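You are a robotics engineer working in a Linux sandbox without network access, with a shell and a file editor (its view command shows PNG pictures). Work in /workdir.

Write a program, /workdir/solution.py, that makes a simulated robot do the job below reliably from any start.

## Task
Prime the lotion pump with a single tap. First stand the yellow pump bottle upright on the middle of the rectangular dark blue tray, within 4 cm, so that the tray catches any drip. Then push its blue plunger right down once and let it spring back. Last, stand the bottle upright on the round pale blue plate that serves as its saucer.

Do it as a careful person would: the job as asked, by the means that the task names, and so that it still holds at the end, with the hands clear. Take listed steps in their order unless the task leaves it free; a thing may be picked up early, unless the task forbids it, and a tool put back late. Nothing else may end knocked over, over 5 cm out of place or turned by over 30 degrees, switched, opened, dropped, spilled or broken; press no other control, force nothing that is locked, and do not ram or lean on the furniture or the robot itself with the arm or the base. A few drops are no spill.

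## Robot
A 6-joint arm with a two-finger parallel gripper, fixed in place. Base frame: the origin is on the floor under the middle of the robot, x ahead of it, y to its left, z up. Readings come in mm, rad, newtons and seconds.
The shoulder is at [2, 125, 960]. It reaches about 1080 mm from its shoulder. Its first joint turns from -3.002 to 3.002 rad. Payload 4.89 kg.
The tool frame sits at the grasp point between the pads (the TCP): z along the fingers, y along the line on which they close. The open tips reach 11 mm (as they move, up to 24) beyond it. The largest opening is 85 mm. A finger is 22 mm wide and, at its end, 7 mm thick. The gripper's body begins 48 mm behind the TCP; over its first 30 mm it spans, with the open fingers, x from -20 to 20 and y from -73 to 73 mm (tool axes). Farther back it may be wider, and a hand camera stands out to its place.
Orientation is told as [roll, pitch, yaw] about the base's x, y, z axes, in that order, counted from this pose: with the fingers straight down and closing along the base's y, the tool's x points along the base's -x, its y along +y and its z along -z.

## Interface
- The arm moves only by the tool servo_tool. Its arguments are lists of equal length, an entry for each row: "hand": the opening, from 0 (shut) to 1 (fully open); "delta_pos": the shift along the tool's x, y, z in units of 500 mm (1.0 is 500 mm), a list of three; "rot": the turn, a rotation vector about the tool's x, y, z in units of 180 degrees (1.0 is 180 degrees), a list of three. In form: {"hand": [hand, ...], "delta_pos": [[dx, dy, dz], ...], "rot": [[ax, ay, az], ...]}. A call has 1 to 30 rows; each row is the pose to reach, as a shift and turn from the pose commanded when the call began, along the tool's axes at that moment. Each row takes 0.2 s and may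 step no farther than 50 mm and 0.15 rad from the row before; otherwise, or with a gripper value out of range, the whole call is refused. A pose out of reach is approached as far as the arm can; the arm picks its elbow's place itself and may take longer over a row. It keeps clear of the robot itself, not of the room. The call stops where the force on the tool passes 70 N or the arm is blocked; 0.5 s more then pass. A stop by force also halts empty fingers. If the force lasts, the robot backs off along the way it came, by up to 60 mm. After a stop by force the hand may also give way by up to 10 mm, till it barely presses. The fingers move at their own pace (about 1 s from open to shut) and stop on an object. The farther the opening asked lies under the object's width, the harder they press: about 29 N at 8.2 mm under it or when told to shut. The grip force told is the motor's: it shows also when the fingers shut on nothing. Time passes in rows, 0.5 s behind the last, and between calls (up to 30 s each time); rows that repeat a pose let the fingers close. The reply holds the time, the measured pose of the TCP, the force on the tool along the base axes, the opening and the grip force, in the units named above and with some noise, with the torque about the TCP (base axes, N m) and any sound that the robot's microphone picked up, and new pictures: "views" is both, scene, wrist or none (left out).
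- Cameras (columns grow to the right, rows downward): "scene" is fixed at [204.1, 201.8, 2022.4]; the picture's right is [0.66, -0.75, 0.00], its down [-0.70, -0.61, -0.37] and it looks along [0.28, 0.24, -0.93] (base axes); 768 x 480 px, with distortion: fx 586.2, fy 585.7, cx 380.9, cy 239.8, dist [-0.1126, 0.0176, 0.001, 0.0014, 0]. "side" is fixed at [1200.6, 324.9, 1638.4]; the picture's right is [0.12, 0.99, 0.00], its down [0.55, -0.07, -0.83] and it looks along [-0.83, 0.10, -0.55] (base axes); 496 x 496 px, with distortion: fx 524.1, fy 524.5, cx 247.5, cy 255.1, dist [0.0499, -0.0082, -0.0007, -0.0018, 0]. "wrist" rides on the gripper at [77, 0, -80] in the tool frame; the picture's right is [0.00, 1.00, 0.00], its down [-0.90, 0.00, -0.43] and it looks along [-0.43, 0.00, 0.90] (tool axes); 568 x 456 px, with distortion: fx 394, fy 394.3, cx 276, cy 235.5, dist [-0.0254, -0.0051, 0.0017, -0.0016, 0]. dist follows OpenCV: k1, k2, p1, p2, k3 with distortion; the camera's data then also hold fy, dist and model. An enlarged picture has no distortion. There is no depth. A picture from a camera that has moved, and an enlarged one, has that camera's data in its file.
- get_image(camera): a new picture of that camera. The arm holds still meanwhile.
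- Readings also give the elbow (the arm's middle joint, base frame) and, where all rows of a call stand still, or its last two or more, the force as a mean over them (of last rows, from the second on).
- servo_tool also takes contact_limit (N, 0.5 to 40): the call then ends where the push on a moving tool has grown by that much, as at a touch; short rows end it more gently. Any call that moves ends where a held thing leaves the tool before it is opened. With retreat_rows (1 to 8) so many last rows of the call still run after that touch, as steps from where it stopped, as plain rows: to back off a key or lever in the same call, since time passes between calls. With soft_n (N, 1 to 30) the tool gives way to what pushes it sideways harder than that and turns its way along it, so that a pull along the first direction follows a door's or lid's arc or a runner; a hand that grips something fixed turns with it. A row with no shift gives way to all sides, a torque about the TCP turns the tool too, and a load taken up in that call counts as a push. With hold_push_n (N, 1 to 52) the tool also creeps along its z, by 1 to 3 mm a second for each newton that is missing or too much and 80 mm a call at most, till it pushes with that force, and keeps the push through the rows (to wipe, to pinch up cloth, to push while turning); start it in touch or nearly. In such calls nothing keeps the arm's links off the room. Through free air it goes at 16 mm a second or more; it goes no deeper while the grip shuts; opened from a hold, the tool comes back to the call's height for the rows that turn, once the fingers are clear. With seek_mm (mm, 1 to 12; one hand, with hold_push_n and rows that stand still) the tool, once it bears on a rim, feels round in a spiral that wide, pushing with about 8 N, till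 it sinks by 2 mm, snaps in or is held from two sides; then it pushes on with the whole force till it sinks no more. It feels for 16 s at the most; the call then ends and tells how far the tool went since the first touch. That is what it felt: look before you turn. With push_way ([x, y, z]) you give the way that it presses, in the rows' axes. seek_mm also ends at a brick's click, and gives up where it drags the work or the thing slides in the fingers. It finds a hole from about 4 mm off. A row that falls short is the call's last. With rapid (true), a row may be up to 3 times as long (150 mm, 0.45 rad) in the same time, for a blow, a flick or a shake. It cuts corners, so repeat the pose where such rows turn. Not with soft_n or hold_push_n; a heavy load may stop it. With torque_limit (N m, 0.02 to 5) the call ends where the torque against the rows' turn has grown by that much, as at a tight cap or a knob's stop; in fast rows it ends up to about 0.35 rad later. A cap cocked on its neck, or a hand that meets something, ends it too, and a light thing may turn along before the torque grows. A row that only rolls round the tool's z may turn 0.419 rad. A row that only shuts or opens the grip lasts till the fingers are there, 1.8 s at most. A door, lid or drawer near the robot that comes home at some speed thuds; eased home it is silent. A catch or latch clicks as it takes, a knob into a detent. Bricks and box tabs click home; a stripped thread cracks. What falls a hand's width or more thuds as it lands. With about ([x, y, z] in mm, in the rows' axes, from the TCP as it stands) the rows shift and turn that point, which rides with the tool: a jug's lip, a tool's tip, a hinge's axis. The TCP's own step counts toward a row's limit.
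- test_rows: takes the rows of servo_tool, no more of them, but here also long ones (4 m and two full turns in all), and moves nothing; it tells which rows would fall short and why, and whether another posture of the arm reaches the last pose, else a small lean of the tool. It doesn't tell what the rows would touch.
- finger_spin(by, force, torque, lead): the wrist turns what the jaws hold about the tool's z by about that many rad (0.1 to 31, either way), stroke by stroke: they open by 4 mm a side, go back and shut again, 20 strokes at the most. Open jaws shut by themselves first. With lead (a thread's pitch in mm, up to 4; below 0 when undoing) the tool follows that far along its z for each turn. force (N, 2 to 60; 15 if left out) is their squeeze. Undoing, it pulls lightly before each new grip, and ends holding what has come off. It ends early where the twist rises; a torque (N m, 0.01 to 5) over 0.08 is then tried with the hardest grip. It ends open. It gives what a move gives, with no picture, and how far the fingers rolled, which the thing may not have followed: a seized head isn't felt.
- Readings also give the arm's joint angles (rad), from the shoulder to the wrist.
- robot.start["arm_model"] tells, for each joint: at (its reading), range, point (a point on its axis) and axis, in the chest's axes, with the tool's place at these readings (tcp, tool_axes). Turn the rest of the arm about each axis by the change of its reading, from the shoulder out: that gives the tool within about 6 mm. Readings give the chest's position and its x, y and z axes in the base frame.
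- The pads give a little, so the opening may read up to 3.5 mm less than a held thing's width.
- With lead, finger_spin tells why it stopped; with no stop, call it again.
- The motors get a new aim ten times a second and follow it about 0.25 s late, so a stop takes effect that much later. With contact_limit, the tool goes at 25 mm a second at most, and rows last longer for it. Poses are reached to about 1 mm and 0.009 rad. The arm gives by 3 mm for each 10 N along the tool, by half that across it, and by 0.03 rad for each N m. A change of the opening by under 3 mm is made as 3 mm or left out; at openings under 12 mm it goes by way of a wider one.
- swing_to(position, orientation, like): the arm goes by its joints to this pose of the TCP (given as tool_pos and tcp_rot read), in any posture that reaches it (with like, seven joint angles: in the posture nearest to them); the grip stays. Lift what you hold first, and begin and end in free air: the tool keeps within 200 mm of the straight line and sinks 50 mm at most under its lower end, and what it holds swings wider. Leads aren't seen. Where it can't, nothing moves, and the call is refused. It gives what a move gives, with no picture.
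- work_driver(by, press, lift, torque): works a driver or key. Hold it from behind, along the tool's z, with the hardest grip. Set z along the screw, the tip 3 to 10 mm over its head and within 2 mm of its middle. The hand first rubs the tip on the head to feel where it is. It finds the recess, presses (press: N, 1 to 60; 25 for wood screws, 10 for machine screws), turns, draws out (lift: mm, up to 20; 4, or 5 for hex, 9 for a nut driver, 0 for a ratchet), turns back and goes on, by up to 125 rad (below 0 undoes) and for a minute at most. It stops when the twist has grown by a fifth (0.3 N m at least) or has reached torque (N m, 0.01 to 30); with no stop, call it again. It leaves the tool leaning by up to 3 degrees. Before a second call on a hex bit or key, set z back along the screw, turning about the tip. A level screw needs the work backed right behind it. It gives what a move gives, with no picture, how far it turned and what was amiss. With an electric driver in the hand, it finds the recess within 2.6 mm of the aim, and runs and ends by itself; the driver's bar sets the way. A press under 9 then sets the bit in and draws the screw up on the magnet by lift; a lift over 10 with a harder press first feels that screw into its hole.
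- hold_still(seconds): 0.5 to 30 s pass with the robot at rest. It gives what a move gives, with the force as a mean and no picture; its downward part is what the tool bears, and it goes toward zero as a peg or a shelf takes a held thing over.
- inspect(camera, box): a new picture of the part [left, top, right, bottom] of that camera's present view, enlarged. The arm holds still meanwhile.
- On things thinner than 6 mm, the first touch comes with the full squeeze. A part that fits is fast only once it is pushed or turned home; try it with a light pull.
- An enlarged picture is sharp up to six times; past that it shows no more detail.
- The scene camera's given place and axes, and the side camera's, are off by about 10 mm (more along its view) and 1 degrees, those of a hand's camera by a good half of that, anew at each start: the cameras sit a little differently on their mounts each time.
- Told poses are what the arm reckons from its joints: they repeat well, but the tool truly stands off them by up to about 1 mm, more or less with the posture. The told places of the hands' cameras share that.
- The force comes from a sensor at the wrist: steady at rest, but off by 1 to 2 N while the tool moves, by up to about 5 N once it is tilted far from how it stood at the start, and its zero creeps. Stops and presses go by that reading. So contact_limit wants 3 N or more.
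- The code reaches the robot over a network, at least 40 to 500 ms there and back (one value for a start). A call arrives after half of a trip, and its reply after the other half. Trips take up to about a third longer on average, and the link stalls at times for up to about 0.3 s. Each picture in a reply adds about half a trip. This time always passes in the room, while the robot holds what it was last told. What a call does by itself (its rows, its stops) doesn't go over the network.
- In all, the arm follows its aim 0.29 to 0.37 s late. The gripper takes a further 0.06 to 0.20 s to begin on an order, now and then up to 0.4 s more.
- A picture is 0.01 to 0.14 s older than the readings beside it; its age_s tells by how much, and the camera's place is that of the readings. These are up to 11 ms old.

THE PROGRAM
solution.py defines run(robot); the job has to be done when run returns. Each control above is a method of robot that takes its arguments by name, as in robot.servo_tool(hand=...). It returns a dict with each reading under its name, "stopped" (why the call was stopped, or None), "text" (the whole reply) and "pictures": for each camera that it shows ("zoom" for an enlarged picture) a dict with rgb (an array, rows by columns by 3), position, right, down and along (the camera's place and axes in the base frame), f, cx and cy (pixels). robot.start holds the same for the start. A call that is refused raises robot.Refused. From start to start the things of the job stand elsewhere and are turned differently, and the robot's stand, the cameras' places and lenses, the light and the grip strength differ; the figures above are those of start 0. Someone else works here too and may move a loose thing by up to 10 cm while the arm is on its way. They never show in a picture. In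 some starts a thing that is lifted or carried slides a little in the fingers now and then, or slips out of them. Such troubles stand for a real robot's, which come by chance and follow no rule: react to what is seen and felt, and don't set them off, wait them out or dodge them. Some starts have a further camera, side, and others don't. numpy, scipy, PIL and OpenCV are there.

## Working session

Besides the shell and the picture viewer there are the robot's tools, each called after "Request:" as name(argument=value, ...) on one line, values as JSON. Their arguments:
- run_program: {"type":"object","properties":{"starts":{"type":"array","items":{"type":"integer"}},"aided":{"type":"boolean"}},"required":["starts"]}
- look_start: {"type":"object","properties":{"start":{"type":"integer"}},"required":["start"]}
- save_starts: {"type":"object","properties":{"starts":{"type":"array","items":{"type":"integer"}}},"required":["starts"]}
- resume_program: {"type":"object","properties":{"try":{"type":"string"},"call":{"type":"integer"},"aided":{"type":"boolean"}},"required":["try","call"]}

Start 0 reads:
time_s: 0.0
tool_pos: [292.4, 254.1, 1346.7]
tcp_rot: [-0.003, -0.003, 0.002]
wrist_force: [0.0, 0.0, 0.0]
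moment: [0.0, 0.0, 0.0]
gripper_width: 85.2
gripper_force: 0.0
joint angles: [0.433, -0.258, 0.0, 1.241, 0.984, 1.576, 0.431]
elbow: [-42.0, -39.1, 1371.0]
chest position: [-0.1, 0.0, 960.1]
chest axes: [[1.0, 0.0002, 0.0], [-0.0002, 1.0, 0.0], [0.0, 0.0, 1.0]]
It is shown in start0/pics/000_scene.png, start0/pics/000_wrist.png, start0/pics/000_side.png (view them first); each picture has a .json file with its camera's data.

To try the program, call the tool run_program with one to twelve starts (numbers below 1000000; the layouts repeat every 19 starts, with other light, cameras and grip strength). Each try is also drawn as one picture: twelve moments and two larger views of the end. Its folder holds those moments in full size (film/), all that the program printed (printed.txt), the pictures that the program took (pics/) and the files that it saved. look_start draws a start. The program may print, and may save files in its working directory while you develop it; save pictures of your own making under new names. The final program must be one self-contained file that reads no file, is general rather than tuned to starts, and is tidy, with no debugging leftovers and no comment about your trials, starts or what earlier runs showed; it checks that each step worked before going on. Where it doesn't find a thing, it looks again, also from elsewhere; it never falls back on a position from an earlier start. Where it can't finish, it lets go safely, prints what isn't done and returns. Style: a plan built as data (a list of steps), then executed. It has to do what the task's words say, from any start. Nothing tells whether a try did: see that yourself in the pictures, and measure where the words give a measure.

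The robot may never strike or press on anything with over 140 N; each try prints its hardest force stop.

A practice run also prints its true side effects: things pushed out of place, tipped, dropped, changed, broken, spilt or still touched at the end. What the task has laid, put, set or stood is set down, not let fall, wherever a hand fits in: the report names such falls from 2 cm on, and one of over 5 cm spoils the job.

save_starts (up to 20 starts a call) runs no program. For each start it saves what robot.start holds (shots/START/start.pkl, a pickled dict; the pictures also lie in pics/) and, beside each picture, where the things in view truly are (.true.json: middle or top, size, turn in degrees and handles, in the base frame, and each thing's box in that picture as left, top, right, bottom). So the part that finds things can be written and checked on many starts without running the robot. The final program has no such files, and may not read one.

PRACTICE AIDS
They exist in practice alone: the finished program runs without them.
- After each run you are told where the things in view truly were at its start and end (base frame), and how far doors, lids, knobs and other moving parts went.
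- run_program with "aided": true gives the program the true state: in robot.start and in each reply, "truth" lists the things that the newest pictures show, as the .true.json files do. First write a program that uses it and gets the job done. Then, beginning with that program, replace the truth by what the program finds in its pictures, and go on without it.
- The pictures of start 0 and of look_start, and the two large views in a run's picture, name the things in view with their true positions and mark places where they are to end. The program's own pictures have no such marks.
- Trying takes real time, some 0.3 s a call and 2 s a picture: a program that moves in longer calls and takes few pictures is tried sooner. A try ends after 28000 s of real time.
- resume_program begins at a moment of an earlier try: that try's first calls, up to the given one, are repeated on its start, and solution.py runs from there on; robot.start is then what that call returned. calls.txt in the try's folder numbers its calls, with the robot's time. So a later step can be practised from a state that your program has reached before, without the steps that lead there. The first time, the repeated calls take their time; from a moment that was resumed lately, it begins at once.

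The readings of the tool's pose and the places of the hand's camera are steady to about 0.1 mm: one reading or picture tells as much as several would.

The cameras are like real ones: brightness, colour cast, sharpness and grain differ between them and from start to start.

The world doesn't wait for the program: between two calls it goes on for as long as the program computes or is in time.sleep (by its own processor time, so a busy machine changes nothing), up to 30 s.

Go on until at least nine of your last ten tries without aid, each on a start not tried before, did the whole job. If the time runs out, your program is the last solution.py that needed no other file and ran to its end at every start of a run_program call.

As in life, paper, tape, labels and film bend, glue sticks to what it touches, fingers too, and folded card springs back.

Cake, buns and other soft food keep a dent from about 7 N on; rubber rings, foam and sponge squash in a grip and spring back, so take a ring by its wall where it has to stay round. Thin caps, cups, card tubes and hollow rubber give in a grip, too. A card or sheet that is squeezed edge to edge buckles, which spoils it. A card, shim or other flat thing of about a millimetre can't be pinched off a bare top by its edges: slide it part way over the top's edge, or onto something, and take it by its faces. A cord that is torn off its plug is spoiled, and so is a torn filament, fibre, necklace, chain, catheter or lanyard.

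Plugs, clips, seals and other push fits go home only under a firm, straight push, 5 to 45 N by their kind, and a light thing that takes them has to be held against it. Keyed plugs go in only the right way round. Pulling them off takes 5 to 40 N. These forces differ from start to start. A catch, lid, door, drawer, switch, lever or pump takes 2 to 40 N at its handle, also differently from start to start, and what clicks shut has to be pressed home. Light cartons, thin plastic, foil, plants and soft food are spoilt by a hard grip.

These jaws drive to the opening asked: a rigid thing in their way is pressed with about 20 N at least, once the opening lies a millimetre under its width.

```bash
cd /workdir; ls -laR . | head -50; for f in start0/pics/*.json; do echo $f; cat $f; echo; done; nproc; python3 -c "import cv2, numpy, scipy; print(cv2.__version__, numpy.__version__, scipy.__version__)"
```

```text
.:
total 16
drwxr-xr-x  4 agent agent 4096 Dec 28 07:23 .
drwxr-xr-x 22 root  root  4096 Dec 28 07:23 ..
drwxr-xr-x  2 agent agent 4096 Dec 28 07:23 pics
drwxr-xr-x  3 agent agent 4096 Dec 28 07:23 start0

./pics:
total 8
drwxr-xr-x 2 agent agent 4096 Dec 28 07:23 .
drwxr-xr-x 4 agent agent 4096 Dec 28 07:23 ..

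./start0:
total 12
drwxr-xr-x 3 agent agent 4096 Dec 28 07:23 .
drwxr-xr-x 4 agent agent 4096 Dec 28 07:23 ..
drwxr-xr-x 2 agent agent 4096 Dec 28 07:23 pics

./start0/pics:
total 1224
drwxr-xr-x 2 agent agent   4096 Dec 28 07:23 .
drwxr-xr-x 3 agent agent   4096 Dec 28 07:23 ..
-rw-r--r-- 1 agent agent    272 Jan  1  1970 000_scene.json
-rw-r--r-- 1 agent agent 524927 Jan  1  1970 000_scene.png
-rw-r--r-- 1 agent agent    276 Jan  1  1970 000_side.json
-rw-r--r-- 1 agent agent 348299 Jan  1  1970 000_side.png
-rw-r--r-- 1 agent agent    272 Jan  1  1970 000_wrist.json
-rw-r--r-- 1 agent agent 351326 Jan  1  1970 000_wrist.png
start0/pics/000_scene.json
{"position": [204.1, 201.8, 2022.4], "right": [0.6574, -0.7535, 0.0], "down": [-0.6995, -0.6102, -0.372], "along": [0.2803, 0.2446, -0.9282], "f": 586.2, "cx": 380.9, "cy": 239.8, "fy": 585.7, "dist": [-0.1126, 0.0176, 0.001, 0.0014, 0], "model": "radial", "age_s": 0.042}
start0/pics/000_side.json
{"position": [1200.6, 324.9, 1638.4], "right": [0.1232, 0.9924, 0.0], "down": [0.5493, -0.0682, -0.8328], "along": [-0.8265, 0.1026, -0.5535], "f": 524.1, "cx": 247.5, "cy": 255.1, "fy": 524.5, "dist": [0.0499, -0.0082, -0.0007, -0.0018, 0], "model": "radial", "age_s": 0.056}
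start0/pics/000_wrist.json
{"position": [215.5, 253.9, 1427.1], "right": [-0.0033, 1.0, -0.004], "down": [0.901, 0.0047, 0.4338], "along": [0.4338, -0.0022, -0.901], "f": 394.0, "cx": 276.0, "cy": 235.5, "fy": 394.3, "dist": [-0.0254, -0.0051, 0.0017, -0.0016, 0], "model": "radial", "age_s": 0.053}
2
4.12.0 2.3.5 1.16.1
```

View /workdir/start0/pics/000_scene.png

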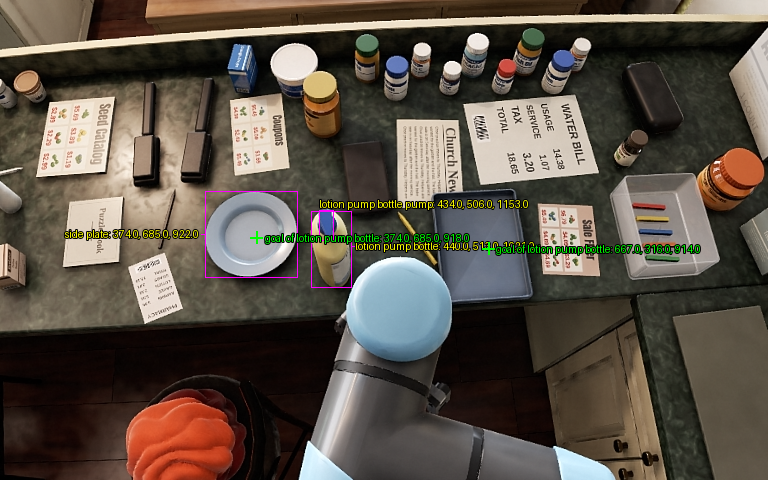

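View /workdir/start0/pics/000_wrist.png

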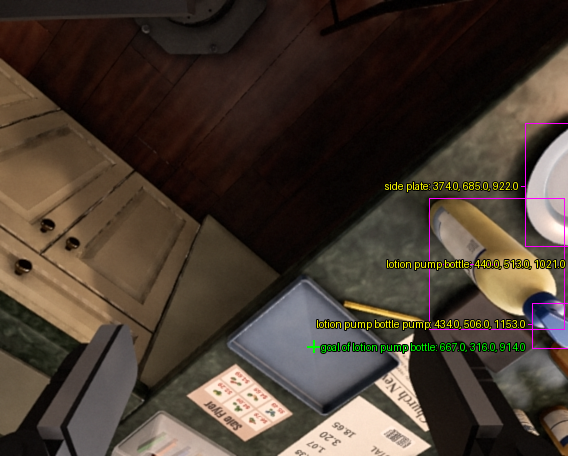

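View /workdir/start0/pics/000_side.png

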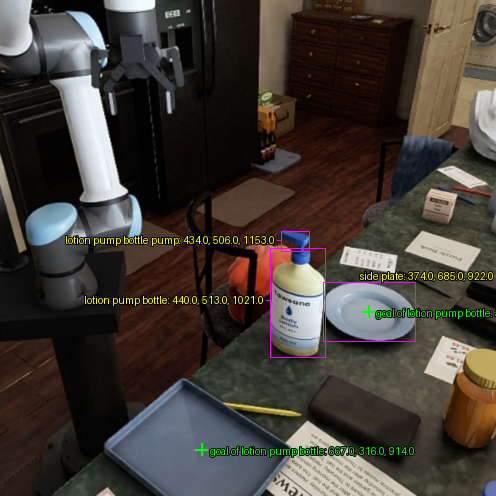

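Request:
save_starts(starts=[0,1,2,3,4,5,6,7,8,9,10,11,12,13,14,15,16,17,18])

```text
shots/0: start.pkl, pics/000_scene.true.json, pics/000_wrist.true.json, pics/000_side.true.json
shots/1: start.pkl, pics/000_scene.true.json, pics/000_wrist.true.json, pics/000_side.true.json
shots/2: start.pkl, pics/000_scene.true.json, pics/000_wrist.true.json, pics/000_side.true.json
shots/3: start.pkl, pics/000_scene.true.json, pics/000_wrist.true.json, pics/000_side.true.json
shots/4: start.pkl, pics/000_scene.true.json, pics/000_wrist.true.json, pics/000_side.true.json
shots/5: start.pkl, pics/000_scene.true.json, pics/000_wrist.true.json, pics/000_side.true.json
shots/6: start.pkl, pics/000_scene.true.json, pics/000_wrist.true.json, pics/000_side.true.json
shots/7: start.pkl, pics/000_scene.true.json, pics/000_wrist.true.json, pics/000_side.true.json
shots/8: start.pkl, pics/000_scene.true.json, pics/000_wrist.true.json, pics/000_side.true.json
shots/9: start.pkl, pics/000_scene.true.json, pics/000_wrist.true.json, pics/000_side.true.json
shots/10: start.pkl, pics/000_scene.true.json, pics/000_wrist.true.json, pics/000_side.true.json
shots/11: start.pkl, pics/000_scene.true.json, pics/000_wrist.true.json, pics/000_side.true.json
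shots/12: start.pkl, pics/000_scene.true.json, pics/000_wrist.true.json, pics/000_side.true.json
shots/13: start.pkl, pics/000_scene.true.json, pics/000_wrist.true.json, pics/000_side.true.json
shots/14: start.pkl, pics/000_scene.true.json, pics/000_wrist.true.json, pics/000_side.true.json
shots/15: start.pkl, pics/000_scene.true.json, pics/000_wrist.true.json, pics/000_side.true.json
shots/16: start.pkl, pics/000_scene.true.json, pics/000_wrist.true.json, pics/000_side.true.json
shots/17: start.pkl, pics/000_scene.true.json, pics/000_wrist.true.json, pics/000_side.true.json
shots/18: start.pkl, pics/000_scene.true.json, pics/000_wrist.true.json, pics/000_side.true.json
```

```bash
cd /workdir; ls shots/0 shots/0/pics; cat shots/0/pics/*.true.json; python3 -c "
import pickle
s=pickle.load(open('shots/0/start.pkl','rb'))
for k,v in s.items():
    if k=='pictures':
        for c,p in v.items():
            print(c,{a:(b.shape if hasattr(b,'shape') else b) for a,b in p.items()})
    else: print(k,v)
"
```

```text
shots/0:
pics
start.pkl

shots/0/pics:
000_scene.json
000_scene.png
000_scene.true.json
000_side.json
000_side.png
000_side.true.json
000_wrist.json
000_wrist.png
000_wrist.true.json
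{"time_s": 0.0, "things": [{"name": "lotion pump bottle", "centre": [440.0, 513.0, 1021.0], "size": [100.0, 65.0, 222.0], "yaw": 52.0, "tilt": 0, "foot_top_z": [910.0, 1132.0], "box": [311, 211, 351, 287]}, {"name": "plastic tray inside", "top": [667.0, 316.0, 914.0], "size": [180.0, 120.0], "yaw": -135.0}, {"name": "lotion pump bottle pump", "centre": [434.0, 506.0, 1153.0], "handles": [[440.0, 513.0, 1160.0]], "moves": "slides", "axis": [0.0, 0.0, -1.0], "now": -0.0, "shut_open": [0.0, 13.0], "box": [319, 210, 333, 240]}, {"name": "side plate", "centre": [374.0, 685.0, 922.0], "size": [190.0, 190.0, 24.0], "yaw": -135.0, "tilt": 0, "foot_top_z": [910.0, 934.0], "box": [205, 191, 297, 277]}]}{"time_s": 0.0, "things": [{"name": "lotion pump bottle", "centre": [440.0, 513.0, 1021.0], "size": [100.0, 65.0, 222.0], "yaw": 52.0, "tilt": 0, "foot_top_z": [910.0, 1132.0], "box": [270, 248, 325, 357]}, {"name": "plastic tray inside", "top": [667.0, 316.0, 914.0], "size": [180.0, 120.0], "yaw": -135.0}, {"name": "lotion pump bottle pump", "centre": [434.0, 506.0, 1153.0], "handles": [[440.0, 513.0, 1160.0]], "moves": "slides", "axis": [0.0, 0.0, -1.0], "now": -0.0, "shut_open": [0.0, 13.0], "box": [281, 231, 309, 251]}, {"name": "side plate", "centre": [374.0, 685.0, 922.0], "size": [190.0, 190.0, 24.0], "yaw": -135.0, "tilt": 0, "foot_top_z": [910.0, 934.0], "box": [323, 282, 415, 341]}]}{"time_s": 0.0, "things": [{"name": "lotion pump bottle", "centre": [440.0, 513.0, 1021.0], "size": [100.0, 65.0, 222.0], "yaw": 52.0, "tilt": 0, "foot_top_z": [910.0, 1132.0], "box": [429, 198, 564, 329]}, {"name": "plastic tray inside", "top": [667.0, 316.0, 914.0], "size": [180.0, 120.0], "yaw": -135.0}, {"name": "lotion pump bottle pump", "centre": [434.0, 506.0, 1153.0], "handles": [[440.0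, 513.0, 1160.0]], "moves": "slides", "axis": [0.0, 0.0, -1.0], "now": -0.0, "shut_open": [0.0, 13.0], "box": [532, 303, 577, 348]}, {"name": "side plate", "centre": [374.0, 685.0, 922.0], "size": [190.0, 190.0, 24.0], "yaw": -135.0, "tilt": 0, "foot_top_z": [910.0, 934.0], "box": [525, 123, 577, 246]}]}stopped None
text time_s: 0.0
tool_pos: [292.4, 254.1, 1346.7]
tcp_rot: [-0.003, -0.003, 0.002]
wrist_force: [0.0, 0.0, 0.0]
moment: [0.0, 0.0, 0.0]
gripper_width: 85.2
gripper_force: 0.0
joint angles: [0.433, -0.258, 0.0, 1.241, 0.984, 1.576, 0.431]
elbow: [-42.0, -39.1, 1371.0]
chest position: [-0.1, 0.0, 960.1]
chest axes: [[1.0, 0.0002, 0.0], [-0.0002, 1.0, 0.0], [0.0, 0.0, 1.0]]
time_s 0.0
tool_pos [292.4, 254.1, 1346.7]
tcp_rot [-0.003, -0.003, 0.002]
wrist_force [0.0, 0.0, 0.0]
moment [0.0, 0.0, 0.0]
gripper_width 85.2
gripper_force 0.0
joint angles [0.433, -0.258, 0.0, 1.241, 0.984, 1.576, 0.431]
elbow [-42.0, -39.1, 1371.0]
chest position [-0.1, 0.0, 960.1]
chest axes [[1.0, 0.0002, 0.0], [-0.0002, 1.0, 0.0], [0.0, 0.0, 1.0]]
scene {'position': (3,), 'right': (3,), 'down': (3,), 'along': (3,), 'f': 586.2, 'cx': 380.9, 'cy': 239.8, 'fy': 585.7, 'dist': (5,), 'model': 'radial', 'age_s': 0.042, 'rgb': (480, 768, 3)}
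wrist {'position': (3,), 'right': (3,), 'down': (3,), 'along': (3,), 'f': 394.0, 'cx': 276.0, 'cy': 235.5, 'fy': 394.3, 'dist': (5,), 'model': 'radial', 'age_s': 0.053, 'rgb': (456, 568, 3)}
side {'position': (3,), 'right': (3,), 'down': (3,), 'along': (3,), 'f': 524.1, 'cx': 247.5, 'cy': 255.1, 'fy': 524.5, 'dist': (5,), 'model': 'radial', 'age_s': 0.056, 'rgb': (496, 496, 3)}
arm_model {'at': [0.43337, -0.25883, 0.0, 1.24058, 0.98419, 1.57551, 0.43145], 'range': [[-2.96706, 2.96706], [-1.65806, 1.95477], [0.0, 0.0], [0.03491, 2.86234], [-1.15192, 4.76475], [-2.96706, 2.96706], [-3.05433, 3.05433]], 'point': [[60.0, 0.0, 0.0], [2.0, 125.2, 0.0], [2.0, 125.2, 0.0], [-41.7, -39.3, 410.8], [254.1, 97.5, 628.6], [200.8, 212.8, 628.6], [292.0, 254.5, 528.9]], 'axis': [[0.0, 0.0, 1.0], [-0.42, 0.9075, 0.0], [0.0, 0.0, 0.0], [-0.42, 0.9075, 0.0], [0.42, -0.9075, 0.0], [-0.9075, -0.42, -0.0024], [0.0042, -0.0033, -1.0]], 'slides': [False, False, False, False, False, False, False], 'tcp': [292.5, 254.0, 386.8], 'tool_axes': [[-1.0, -0.0019, -0.0042], [-0.0019, 1.0, -0.0033], [0.0042, -0.0033, -1.0]]}
```

```bash
cd /workdir; cat > summ.py <<'E'
import pickle,json,glob,sys,numpy as np
for s in map(int,sys.argv[1:]):
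    st=pickle.load(open(f'shots/{s}/start.pkl','rb'))
    T={}
    for f in glob.glob(f'shots/{s}/pics/*.true.json'):
        for t in json.load(open(f))['things']: T[t['name']]=t
    print(s,'tool',st['tool_pos'],st['tcp_rot'],'chest',st['chest position'],list(st['pictures']), st['joint angles'])
    for c,p in st['pictures'].items(): print('    ',c,p['position'],p['along'],p['f'],p['rgb'].shape)
    for n,t in T.items(): print('   ',n,{k:v for k,v in t.items() if k not in('name','box','moves','axis')})
E
python3 summ.py $(seq 0 18)
```

```text
0 tool [292.4, 254.1, 1346.7] [-0.003, -0.003, 0.002] chest [-0.1, 0.0, 960.1] ['scene', 'wrist', 'side'] [0.433, -0.258, 0.0, 1.241, 0.984, 1.576, 0.431]
     scene [ 204.1  201.8 2022.4] [ 0.2803  0.2446 -0.9282] 586.2 (480, 768, 3)
     wrist [ 215.5  253.9 1427.1] [ 0.4338 -0.0022 -0.901 ] 394.0 (456, 568, 3)
     side [1200.6  324.9 1638.4] [-0.8265  0.1026 -0.5535] 524.1 (496, 496, 3)
    lotion pump bottle {'centre': [440.0, 513.0, 1021.0], 'size': [100.0, 65.0, 222.0], 'yaw': 52.0, 'tilt': 0, 'foot_top_z': [910.0, 1132.0]}
    plastic tray inside {'top': [667.0, 316.0, 914.0], 'size': [180.0, 120.0], 'yaw': -135.0}
    lotion pump bottle pump {'centre': [434.0, 506.0, 1153.0], 'handles': [[440.0, 513.0, 1160.0]], 'now': -0.0, 'shut_open': [0.0, 13.0]}
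    side plate {'centre': [374.0, 685.0, 922.0], 'size': [190.0, 190.0, 24.0], 'yaw': -135.0, 'tilt': 0, 'foot_top_z': [910.0, 934.0]}
1 tool [90.0, 377.3, 1321.1] [0.0, 0.0, 0.0] chest [-0.2, -0.0, 959.8] ['scene', 'wrist', 'side'] [1.129, -0.213, 0.0, 1.285, 1.072, 1.571, 1.129]
     scene [ 331.5  237.5 2066.7] [ 0.0365  0.161  -0.9863] 586.2 (480, 768, 3)
     wrist [  13.4  377.5 1401.4] [ 4.301e-01  3.000e-04 -9.028e-01] 394.0 (456, 568, 3)
     side [-226.4  755.5 1718.3] [ 0.7004 -0.3537 -0.62  ] 576.1 (496, 496, 3)
    lotion pump bottle {'centre': [452.0, 467.0, 1021.0], 'size': [100.0, 65.0, 222.0], 'yaw': -135.0, 'tilt': 0, 'foot_top_z': [910.0, 1132.0]}
    plastic tray inside {'top': [632.0, 280.0, 914.0], 'size': [180.0, 120.0], 'yaw': -135.0}
    lotion pump bottle pump {'centre': [459.0, 474.0, 1153.0], 'handles': [[452.0, 467.0, 1160.0]], 'now': -0.0, 'shut_open': [0.0, 13.0]}
    side plate {'centre': [351.0, 616.0, 922.0], 'size': [190.0, 190.0, 24.0], 'yaw': 30.0, 'tilt': 0, 'foot_top_z': [910.0, 934.0]}
2 tool [347.3, 172.9, 1321.2] [0.0, 0.0, 0.001] chest [0.1, -0.0, 960.1] ['scene', 'wrist', 'side'] [0.129, -0.312, 0.0, 1.351, 1.04, 1.571, 0.127]
     scene [ 299.   400.2 2076.6] [ 0.2111  0.0336 -0.9769] 586.2 (480, 768, 3)
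     wrist [ 270.5  172.8 1401.6] [ 0.43    0.0025 -0.9028] 394.0 (456, 568, 3)
     side [1028.1  128.5 1848.6] [-0.5669  0.2565 -0.7828] 550.6 (496, 496, 3)
    lotion pump bottle {'centre': [505.0, 432.0, 1021.0], 'size': [100.0, 65.0, 222.0], 'yaw': 40.0, 'tilt': 0, 'foot_top_z': [910.0, 1132.0]}
    plastic tray inside {'top': [738.0, 316.0, 914.0], 'size': [180.0, 120.0], 'yaw': -135.0}
    lotion pump bottle pump {'centre': [498.0, 426.0, 1153.0], 'handles': [[505.0, 432.0, 1160.0]], 'now': -0.0, 'shut_open': [0.0, 13.0]}
    side plate {'centre': [430.0, 658.0, 922.0], 'size': [190.0, 190.0, 24.0], 'yaw': 134.0, 'tilt': 0, 'foot_top_z': [910.0, 934.0]}
3 tool [221.5, 318.4, 1321.1] [0.0, 0.0, 0.0] chest [0.0, 0.0, 960.0] ['scene', 'wrist', 'side'] [0.716, -0.264, 0.0, 1.319, 1.058, 1.571, 0.716]
     scene [ 517.5  705.3 2034.3] [-0.12   -0.2758 -0.9537] 503.0 (480, 768, 3)
     wrist [ 144.7  318.3 1401.2] [ 4.293e-01 -5.000e-04 -9.032e-01] 394.0 (456, 568, 3)
     side [-358.5  423.6 1676.7] [ 0.8368  0.069  -0.5431] 557.9 (496, 496, 3)
    lotion pump bottle {'centre': [434.0, 489.0, 1021.0], 'size': [100.0, 65.0, 222.0], 'yaw': -160.0, 'tilt': 0, 'foot_top_z': [910.0, 1132.0]}
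    plastic tray inside {'top': [632.0, 351.0, 914.0], 'size': [180.0, 120.0], 'yaw': -135.0}
    lotion pump bottle pump {'centre': [443.0, 493.0, 1153.0], 'handles': [[434.0, 489.0, 1160.0]], 'now': -0.0, 'shut_open': [0.0, 13.0]}
    side plate {'centre': [318.0, 700.0, 922.0], 'size': [190.0, 190.0, 24.0], 'yaw': -135.0, 'tilt': 0, 'foot_top_z': [910.0, 934.0]}
4 tool [20.3, 387.5, 1320.8] [0.002, 0.0, 0.0] chest [-0.0, -0.0, 959.7] ['scene', 'wrist', 'side'] [1.321, -0.188, 0.0, 1.267, 1.079, 1.571, 1.321]
     scene [ 476.5  412.  2089.3] [-0.0363  0.0038 -0.9993] 586.2 (480, 768, 3)
     wrist [ -56.4  387.6 1401.5] [ 4.303e-01  8.000e-04 -9.027e-01] 394.0 (456, 568, 3)
     side [ 501.8 -276.2 1802.2] [-0.152   0.6968 -0.701 ] 522.8 (496, 496, 3)
    lotion pump bottle {'centre': [460.0, 443.0, 1021.0], 'size': [100.0, 65.0, 222.0], 'yaw': -154.0, 'tilt': 0, 'foot_top_z': [910.0, 1132.0]}
    plastic tray inside {'top': [667.0, 316.0, 914.0], 'size': [180.0, 120.0], 'yaw': -135.0}
    lotion pump bottle pump {'centre': [468.0, 447.0, 1153.0], 'handles': [[460.0, 443.0, 1160.0]], 'now': -0.0, 'shut_open': [0.0, 13.0]}
    side plate {'centre': [394.0, 641.0, 922.0], 'size': [190.0, 190.0, 24.0], 'yaw': 44.0, 'tilt': 0, 'foot_top_z': [910.0, 934.0]}
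5 tool [49.2, 430.4, 1321.5] [0.002, -0.001, 0.002] chest [-0.0, -0.2, 959.9] ['scene', 'wrist', 'side'] [1.279, -0.093, 0.0, 1.185, 1.094, 1.571, 1.279]
     scene [ 743.   232.8 2022.6] [-0.355   0.1775 -0.9179] 452.9 (480, 768, 3)
     wrist [ -27.9  430.5 1401.8] [ 0.4315  0.001  -0.9021] 394.0 (456, 568, 3)
     side [ 129.7  797.5 1920.4] [ 0.2695 -0.4117 -0.8706] 553.3 (496, 496, 3)
    lotion pump bottle {'centre': [472.0, 436.0, 1021.0], 'size': [100.0, 65.0, 222.0], 'yaw': -157.0, 'tilt': 0, 'foot_top_z': [910.0, 1132.0]}
    plastic tray inside {'top': [703.0, 280.0, 914.0], 'size': [180.0, 120.0], 'yaw': -135.0}
    lotion pump bottle pump {'centre': [481.0, 440.0, 1153.0], 'handles': [[472.0, 436.0, 1160.0]], 'now': -0.0, 'shut_open': [0.0, 13.0]}
    side plate {'centre': [389.0, 629.0, 922.0], 'size': [190.0, 190.0, 24.0], 'yaw': -135.0, 'tilt': 0, 'foot_top_z': [910.0, 934.0]}
6 tool [277.1, 271.4, 1360.0] [0.0, 0.0, 0.0] chest [-0.2, 0.1, 959.9] ['scene', 'wrist', 'side'] [0.501, -0.232, 0.0, 1.182, 0.949, 1.571, 0.501]
     scene [ 195.2  608.2 2012.9] [ 0.2254 -0.2266 -0.9475] 549.6 (480, 768, 3)
     wrist [ 200.4  271.8 1440.2] [ 0.4303 -0.0023 -0.9026] 394.0 (456, 568, 3)
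     side [1001.3  938.4 1608.8] [-0.6469 -0.5656 -0.5116] 557.0 (496, 496, 3)
    lotion pump bottle {'centre': [446.0, 431.0, 1021.0], 'size': [100.0, 65.0, 222.0], 'yaw': 34.0, 'tilt': 0, 'foot_top_z': [910.0, 1132.0]}
    plastic tray inside {'top': [667.0, 316.0, 914.0], 'size': [180.0, 120.0], 'yaw': -135.0}
    lotion pump bottle pump {'centre': [438.0, 425.0, 1153.0], 'handles': [[446.0, 431.0, 1160.0]], 'now': -0.0, 'shut_open': [0.0, 13.0]}
    side plate {'centre': [389.0, 639.0, 922.0], 'size': [190.0, 190.0, 24.0], 'yaw': -136.0, 'tilt': 0, 'foot_top_z': [910.0, 934.0]}
7 tool [144.5, 360.0, 1320.8] [0.0, 0.0, 0.002] chest [-0.0, 0.1, 959.9] ['scene', 'wrist', 'side'] [0.969, -0.234, 0.0, 1.3, 1.066, 1.571, 0.969]
     scene [ 458.7  543.5 2086.5] [-0.0759 -0.1371 -0.9876] 492.1 (480, 768, 3)
     wrist [  67.5  360.4 1401.3] [ 0.4298  0.0011 -0.9029] 394.0 (456, 568, 3)
     side [ 678.5 -375.2 1620.4] [-0.2411  0.8191 -0.5206] 524.0 (496, 496, 3)
    lotion pump bottle {'centre': [548.0, 472.0, 1021.0], 'size': [100.0, 65.0, 222.0], 'yaw': -109.0, 'tilt': 0, 'foot_top_z': [910.0, 1132.0]}
    plastic tray inside {'top': [738.0, 316.0, 914.0], 'size': [180.0, 120.0], 'yaw': -135.0}
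    lotion pump bottle pump {'centre': [551.0, 481.0, 1153.0], 'handles': [[548.0, 472.0, 1160.0]], 'now': -0.0, 'shut_open': [0.0, 13.0]}
    side plate {'centre': [450.0, 663.0, 922.0], 'size': [190.0, 190.0, 24.0], 'yaw': -133.0, 'tilt': 0, 'foot_top_z': [910.0, 934.0]}
8 tool [371.0, 112.8, 1321.1] [0.0, 0.0, 0.0] chest [0.1, 0.0, 960.1] ['scene', 'wrist', 'side'] [-0.07, -0.323, 0.0, 1.358, 1.037, 1.571, -0.07]
     scene [ 634.3  335.9 2050.3] [-0.2618  0.0412 -0.9642] 586.2 (480, 768, 3)
     wrist [ 294.2  112.7 1401.2] [ 0.4293 -0.0011 -0.9032] 394.0 (456, 568, 3)
     side [-176.2  555.5 1853.3] [ 0.63   -0.1615 -0.7596] 556.0 (496, 496, 3)
    lotion pump bottle {'centre': [402.0, 441.0, 1021.0], 'size': [100.0, 65.0, 222.0], 'yaw': 168.0, 'tilt': 0, 'foot_top_z': [910.0, 1132.0]}
    plastic tray inside {'top': [632.0, 280.0, 914.0], 'size': [180.0, 120.0], 'yaw': -135.0}
    lotion pump bottle pump {'centre': [412.0, 438.0, 1153.0], 'handles': [[402.0, 441.0, 1160.0]], 'now': -0.0, 'shut_open': [0.0, 13.0]}
    side plate {'centre': [347.0, 650.0, 922.0], 'size': [190.0, 190.0, 24.0], 'yaw': 46.0, 'tilt': 0, 'foot_top_z': [910.0, 934.0]}
9 tool [431.1, 91.5, 1320.9] [0.0, 0.0, 0.001] chest [0.0, 0.0, 959.8] ['scene', 'wrist', 'side'] [-0.117, -0.204, 0.0, 1.279, 1.073, 1.571, -0.117]
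     scene [ 560.6  436.4 2071.8] [-0.133  -0.0672 -0.9888] 586.2 (480, 768, 3)
     wrist [ 354.6   91.2 1401.1] [ 0.4298 -0.     -0.9029] 394.0 (456, 568, 3)
     side [1045.3    3.6 1745.4] [-0.6384  0.3446 -0.6883] 522.9 (496, 496, 3)
    lotion pump bottle {'centre': [509.0, 446.0, 1021.0], 'size': [100.0, 65.0, 222.0], 'yaw': -39.0, 'tilt': 0, 'foot_top_z': [910.0, 1132.0]}
    plastic tray inside {'top': [703.0, 280.0, 914.0], 'size': [180.0, 120.0], 'yaw': -135.0}
    lotion pump bottle pump {'centre': [501.0, 452.0, 1153.0], 'handles': [[509.0, 446.0, 1160.0]], 'now': -0.0, 'shut_open': [0.0, 13.0]}
    side plate {'centre': [411.0, 617.0, 922.0], 'size': [190.0, 190.0, 24.0], 'yaw': 139.0, 'tilt': 0, 'foot_top_z': [910.0, 934.0]}
10 tool [300.0, 246.2, 1364.3] [0.0, 0.0, 0.0] chest [-0.2, 0.0, 960.1] ['scene', 'wrist', 'side'] [0.398, -0.234, 0.0, 1.169, 0.935, 1.571, 0.398]
     scene [ 509.8  555.2 2064. ] [-0.0661 -0.1361 -0.9885] 586.2 (480, 768, 3)
     wrist [ 222.9  246.  1444.9] [ 0.432  -0.001  -0.9019] 394.0 (456, 568, 3)
     side [-137.3  979.1 1605.2] [ 0.6056 -0.5816 -0.5431] 499.0 (496, 496, 3)
    lotion pump bottle {'centre': [443.0, 525.0, 1021.0], 'size': [100.0, 65.0, 222.0], 'yaw': -130.0, 'tilt': 0, 'foot_top_z': [910.0, 1132.0]}
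    plastic tray inside {'top': [667.0, 316.0, 914.0], 'size': [180.0, 120.0], 'yaw': -135.0}
    lotion pump bottle pump {'centre': [450.0, 533.0, 1153.0], 'handles': [[443.0, 525.0, 1160.0]], 'now': -0.0, 'shut_open': [0.0, 13.0]}
    side plate {'centre': [353.0, 665.0, 922.0], 'size': [190.0, 190.0, 24.0], 'yaw': -135.0, 'tilt': 0, 'foot_top_z': [910.0, 934.0]}
11 tool [211.5, 325.5, 1320.9] [0.0, 0.0, 0.0] chest [-0.0, -0.1, 959.9] ['scene', 'wrist', 'side'] [0.752, -0.258, 0.0, 1.318, 1.059, 1.571, 0.752]
     scene [ 446.1  612.2 2076.6] [-0.0105 -0.1613 -0.9868] 497.3 (480, 768, 3)
     wrist [ 134.4  325.5 1401.5] [ 4.309e-01 -4.000e-04 -9.024e-01] 394.0 (456, 568, 3)
     side [ 827.6  -42.7 1843.7] [-0.4524  0.4363 -0.7778] 522.6 (496, 496, 3)
    lotion pump bottle {'centre': [402.0, 463.0, 1021.0], 'size': [100.0, 65.0, 222.0], 'yaw': 58.0, 'tilt': 0, 'foot_top_z': [910.0, 1132.0]}
    plastic tray inside {'top': [667.0, 316.0, 914.0], 'size': [180.0, 120.0], 'yaw': -135.0}
    lotion pump bottle pump {'centre': [397.0, 455.0, 1153.0], 'handles': [[402.0, 463.0, 1160.0]], 'now': -0.0, 'shut_open': [0.0, 13.0]}
    side plate {'centre': [364.0, 680.0, 922.0], 'size': [190.0, 190.0, 24.0], 'yaw': 129.0, 'tilt': 0, 'foot_top_z': [910.0, 934.0]}
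12 tool [355.0, 155.7, 1321.0] [0.0, 0.0, -0.002] chest [0.0, -0.1, 960.1] ['scene', 'wrist', 'side'] [0.072, -0.316, 0.0, 1.354, 1.038, 1.571, 0.073]
     scene [ 436.2  337.4 2078.6] [-0.0811 -0.0052 -0.9967] 543.6 (480, 768, 3)
     wrist [ 277.8  155.6 1401.4] [ 4.311e-01 -4.000e-04 -9.024e-01] 394.0 (456, 568, 3)
     side [1100.7  706.  1611.4] [-0.7896 -0.3139 -0.5273] 523.8 (496, 496, 3)
    lotion pump bottle {'centre': [383.0, 423.0, 1021.0], 'size': [100.0, 65.0, 222.0], 'yaw': 148.0, 'tilt': 0, 'foot_top_z': [910.0, 1132.0]}
    plastic tray inside {'top': [632.0, 280.0, 914.0], 'size': [180.0, 120.0], 'yaw': -135.0}
    lotion pump bottle pump {'centre': [392.0, 418.0, 1153.0], 'handles': [[383.0, 423.0, 1160.0]], 'now': -0.0, 'shut_open': [0.0, 13.0]}
    side plate {'centre': [318.0, 629.0, 922.0], 'size': [190.0, 190.0, 24.0], 'yaw': -135.0, 'tilt': 0, 'foot_top_z': [910.0, 934.0]}
13 tool [220.6, 319.2, 1321.1] [0.0, 0.0, 0.0] chest [-0.1, 0.1, 960.0] ['scene', 'wrist', 'side'] [0.721, -0.262, 0.0, 1.319, 1.058, 1.571, 0.721]
     scene [ 520.4  638.7 2069.2] [-0.0813 -0.1963 -0.9772] 538.1 (480, 768, 3)
     wrist [ 143.9  319.1 1401.3] [ 0.4306  0.0014 -0.9026] 394.0 (456, 568, 3)
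     side [ 491.1 1173.4 1726.5] [-0.0804 -0.7241 -0.685 ] 460.0 (496, 496, 3)
    lotion pump bottle {'centre': [451.0, 512.0, 1021.0], 'size': [100.0, 65.0, 222.0], 'yaw': 87.0, 'tilt': 0, 'foot_top_z': [910.0, 1132.0]}
    plastic tray inside {'top': [667.0, 316.0, 914.0], 'size': [180.0, 120.0], 'yaw': -135.0}
    lotion pump bottle pump {'centre': [450.0, 502.0, 1153.0], 'handles': [[451.0, 512.0, 1160.0]], 'now': -0.0, 'shut_open': [0.0, 13.0]}
    side plate {'centre': [342.0, 693.0, 922.0], 'size': [190.0, 190.0, 24.0], 'yaw': 50.0, 'tilt': 0, 'foot_top_z': [910.0, 934.0]}
14 tool [44.4, 384.6, 1340.4] [-0.002, 0.0, -0.002] chest [0.0, 0.0, 960.1] ['scene', 'wrist', 'side'] [1.257, -0.173, 0.0, 1.196, 1.021, 1.571, 1.257]
     scene [ 572.5  471.1 2092.5] [-0.2698 -0.0105 -0.9629] 501.9 (480, 768, 3)
     wrist [ -32.1  385.1 1420.9] [ 0.4298 -0.0019 -0.9029] 394.0 (456, 568, 3)
     side [-335.1  844.6 1653.5] [ 0.7557 -0.3819 -0.532 ] 525.2 (496, 496, 3)
    lotion pump bottle {'centre': [416.0, 521.0, 1021.0], 'size': [100.0, 65.0, 222.0], 'yaw': -176.0, 'tilt': 0, 'foot_top_z': [910.0, 1132.0]}
    plastic tray inside {'top': [632.0, 351.0, 914.0], 'size': [180.0, 120.0], 'yaw': -135.0}
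    lotion pump bottle pump {'centre': [426.0, 522.0, 1153.0], 'handles': [[416.0, 521.0, 1160.0]], 'now': -0.0, 'shut_open': [0.0, 13.0]}
    side plate {'centre': [335.0, 724.0, 922.0], 'size': [190.0, 190.0, 24.0], 'yaw': -37.0, 'tilt': 0, 'foot_top_z': [910.0, 934.0]}
15 tool [329.2, 205.1, 1355.7] [0.0, 0.0, 0.0] chest [0.1, -0.1, 960.0] ['scene', 'wrist', 'side'] [0.244, -0.258, 0.0, 1.213, 0.953, 1.571, 0.244]
     scene [ 685.4  473.8 2052.8] [-0.3187 -0.0065 -0.9478] 573.0 (480, 768, 3)
     wrist [ 252.1  205.  1436.2] [ 0.4307 -0.     -0.9026] 394.0 (456, 568, 3)
     side [ 990.1  897.8 1737.6] [-0.6668 -0.4148 -0.6191] 543.4 (496, 496, 3)
    lotion pump bottle {'centre': [390.0, 489.0, 1021.0], 'size': [100.0, 65.0, 222.0], 'yaw': -69.0, 'tilt': 0, 'foot_top_z': [910.0, 1132.0]}
    plastic tray inside {'top': [632.0, 351.0, 914.0], 'size': [180.0, 120.0], 'yaw': -135.0}
    lotion pump bottle pump {'centre': [386.0, 498.0, 1153.0], 'handles': [[390.0, 489.0, 1160.0]], 'now': -0.0, 'shut_open': [0.0, 13.0]}
    side plate {'centre': [324.0, 726.0, 922.0], 'size': [190.0, 190.0, 24.0], 'yaw': -149.0, 'tilt': 0, 'foot_top_z': [910.0, 934.0]}
16 tool [1.7, 388.0, 1321.0] [0.0, 0.0, 0.0] chest [-0.0, 0.1, 959.9] ['scene', 'wrist', 'side'] [1.372, -0.182, 0.0, 1.262, 1.079, 1.571, 1.37]
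     scene [ 386.2  564.7 2106.8] [-0.0668 -0.1014 -0.9926] 545.7 (480, 768, 3)
     wrist [ -75.   388.3 1401.2] [ 4.293e-01  5.000e-04 -9.032e-01] 394.0 (456, 568, 3)
     side [ 459.4 1189.7 1690.3] [-0.0975 -0.7434 -0.6617] 459.7 (496, 496, 3)
    lotion pump bottle {'centre': [476.0, 537.0, 1021.0], 'size': [100.0, 65.0, 222.0], 'yaw': 64.0, 'tilt': 0, 'foot_top_z': [910.0, 1132.0]}
    plastic tray inside {'top': [703.0, 351.0, 914.0], 'size': [180.0, 120.0], 'yaw': -135.0}
    lotion pump bottle pump {'centre': [472.0, 529.0, 1153.0], 'handles': [[476.0, 537.0, 1160.0]], 'now': -0.0, 'shut_open': [0.0, 13.0]}
    side plate {'centre': [389.0, 700.0, 922.0], 'size': [190.0, 190.0, 24.0], 'yaw': -135.0, 'tilt': 0, 'foot_top_z': [910.0, 934.0]}
17 tool [345.2, 177.6, 1320.6] [0.0, 0.0, 0.0] chest [-0.0, -0.3, 960.0] ['scene', 'wrist', 'side'] [0.147, -0.311, 0.0, 1.353, 1.04, 1.571, 0.145]
     scene [ 739.4  472.1 2040.8] [-0.3213 -0.0223 -0.9467] 545.2 (480, 768, 3)
     wrist [ 268.4  177.2 1400.9] [ 4.302e-01  4.000e-04 -9.027e-01] 394.0 (456, 568, 3)
     side [ 716.2 1165.6 1651. ] [-0.2636 -0.7549 -0.6006] 470.5 (496, 496, 3)
    lotion pump bottle {'centre': [452.0, 499.0, 1021.0], 'size': [100.0, 65.0, 222.0], 'yaw': 77.0, 'tilt': 0, 'foot_top_z': [910.0, 1132.0]}
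    plastic tray inside {'top': [703.0, 351.0, 914.0], 'size': [180.0, 120.0], 'yaw': -135.0}
    lotion pump bottle pump {'centre': [449.0, 489.0, 1153.0], 'handles': [[452.0, 499.0, 1160.0]], 'now': -0.0, 'shut_open': [0.0, 13.0]}
    side plate {'centre': [389.0, 700.0, 922.0], 'size': [190.0, 190.0, 24.0], 'yaw': -135.0, 'tilt': 0, 'foot_top_z': [910.0, 934.0]}
18 tool [202.6, 331.1, 1320.9] [0.0, 0.0, 0.0] chest [-0.0, 0.1, 960.1] ['scene', 'wrist', 'side'] [0.782, -0.255, 0.0, 1.316, 1.059, 1.571, 0.782]
     scene [ 526.   278.7 2083.8] [-0.0788  0.1213 -0.9895] 568.0 (480, 768, 3)
     wrist [ 126.1  330.8 1401.4] [ 0.428  -0.0023 -0.9038] 394.0 (456, 568, 3)
     side [ 287.1  928.7 1910.8] [ 0.1351 -0.4809 -0.8663] 512.7 (496, 496, 3)
    lotion pump bottle {'centre': [515.0, 500.0, 1021.0], 'size': [100.0, 65.0, 222.0], 'yaw': 146.0, 'tilt': 0, 'foot_top_z': [910.0, 1132.0]}
    plastic tray inside {'top': [703.0, 280.0, 914.0], 'size': [180.0, 120.0], 'yaw': -135.0}
    lotion pump bottle pump {'centre': [524.0, 495.0, 1153.0], 'handles': [[515.0, 500.0, 1160.0]], 'now': -0.0, 'shut_open': [0.0, 13.0]}
    side plate {'centre': [404.0, 647.0, 922.0], 'size': [190.0, 190.0, 24.0], 'yaw': -55.0, 'tilt': 0, 'foot_top_z': [910.0, 934.0]}
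```

```bash
cd /workdir; cat > mont.py <<'E'
import sys,cv2,numpy as np
def mont(files,out,cols,scale=1.0,labels=None):
    ims=[cv2.imread(f) if isinstance(f,str) else f for f in files]
    ims=[cv2.resize(i,None,fx=scale,fy=scale,interpolation=cv2.INTER_AREA if scale<1 else cv2.INTER_CUBIC) for i in ims]
    h=max(i.shape[0] for i in ims);w=max(i.shape[1] for i in ims)
    rows=(len(ims)+cols-1)//cols
    M=np.zeros((rows*h,cols*w,3),np.uint8)
    for k,i in enumerate(ims):
        r,c=divmod(k,cols);M[r*h:r*h+i.shape[0],c*w:c*w+i.shape[1]]=i
        if labels: cv2.putText(M,str(labels[k]),(c*w+4,r*h+18),0,0.6,(0,255,0),2)
    cv2.imwrite(out,M)
if __name__=='__main__':
    mont(sys.argv[4:],sys.argv[1],int(sys.argv[2]),float(sys.argv[3]),[f.split('/')[-3][-8:]+'/'+f.split('/')[-1][:-4] if f.count('/')>1 else f for f in sys.argv[4:]])
E
mkdir -p v; python3 mont.py v/a.png 2 1 shots/{1,2,3,4,5,6}/pics/000_scene.png;python3 mont.py v/b.png 2 1 shots/{7,8,9,10,11,12}/pics/000_scene.png;python3 mont.py v/c.png 2 1 shots/{13,14,15,16,17,18}/pics/000_scene.png
```

```text
(no output)
```

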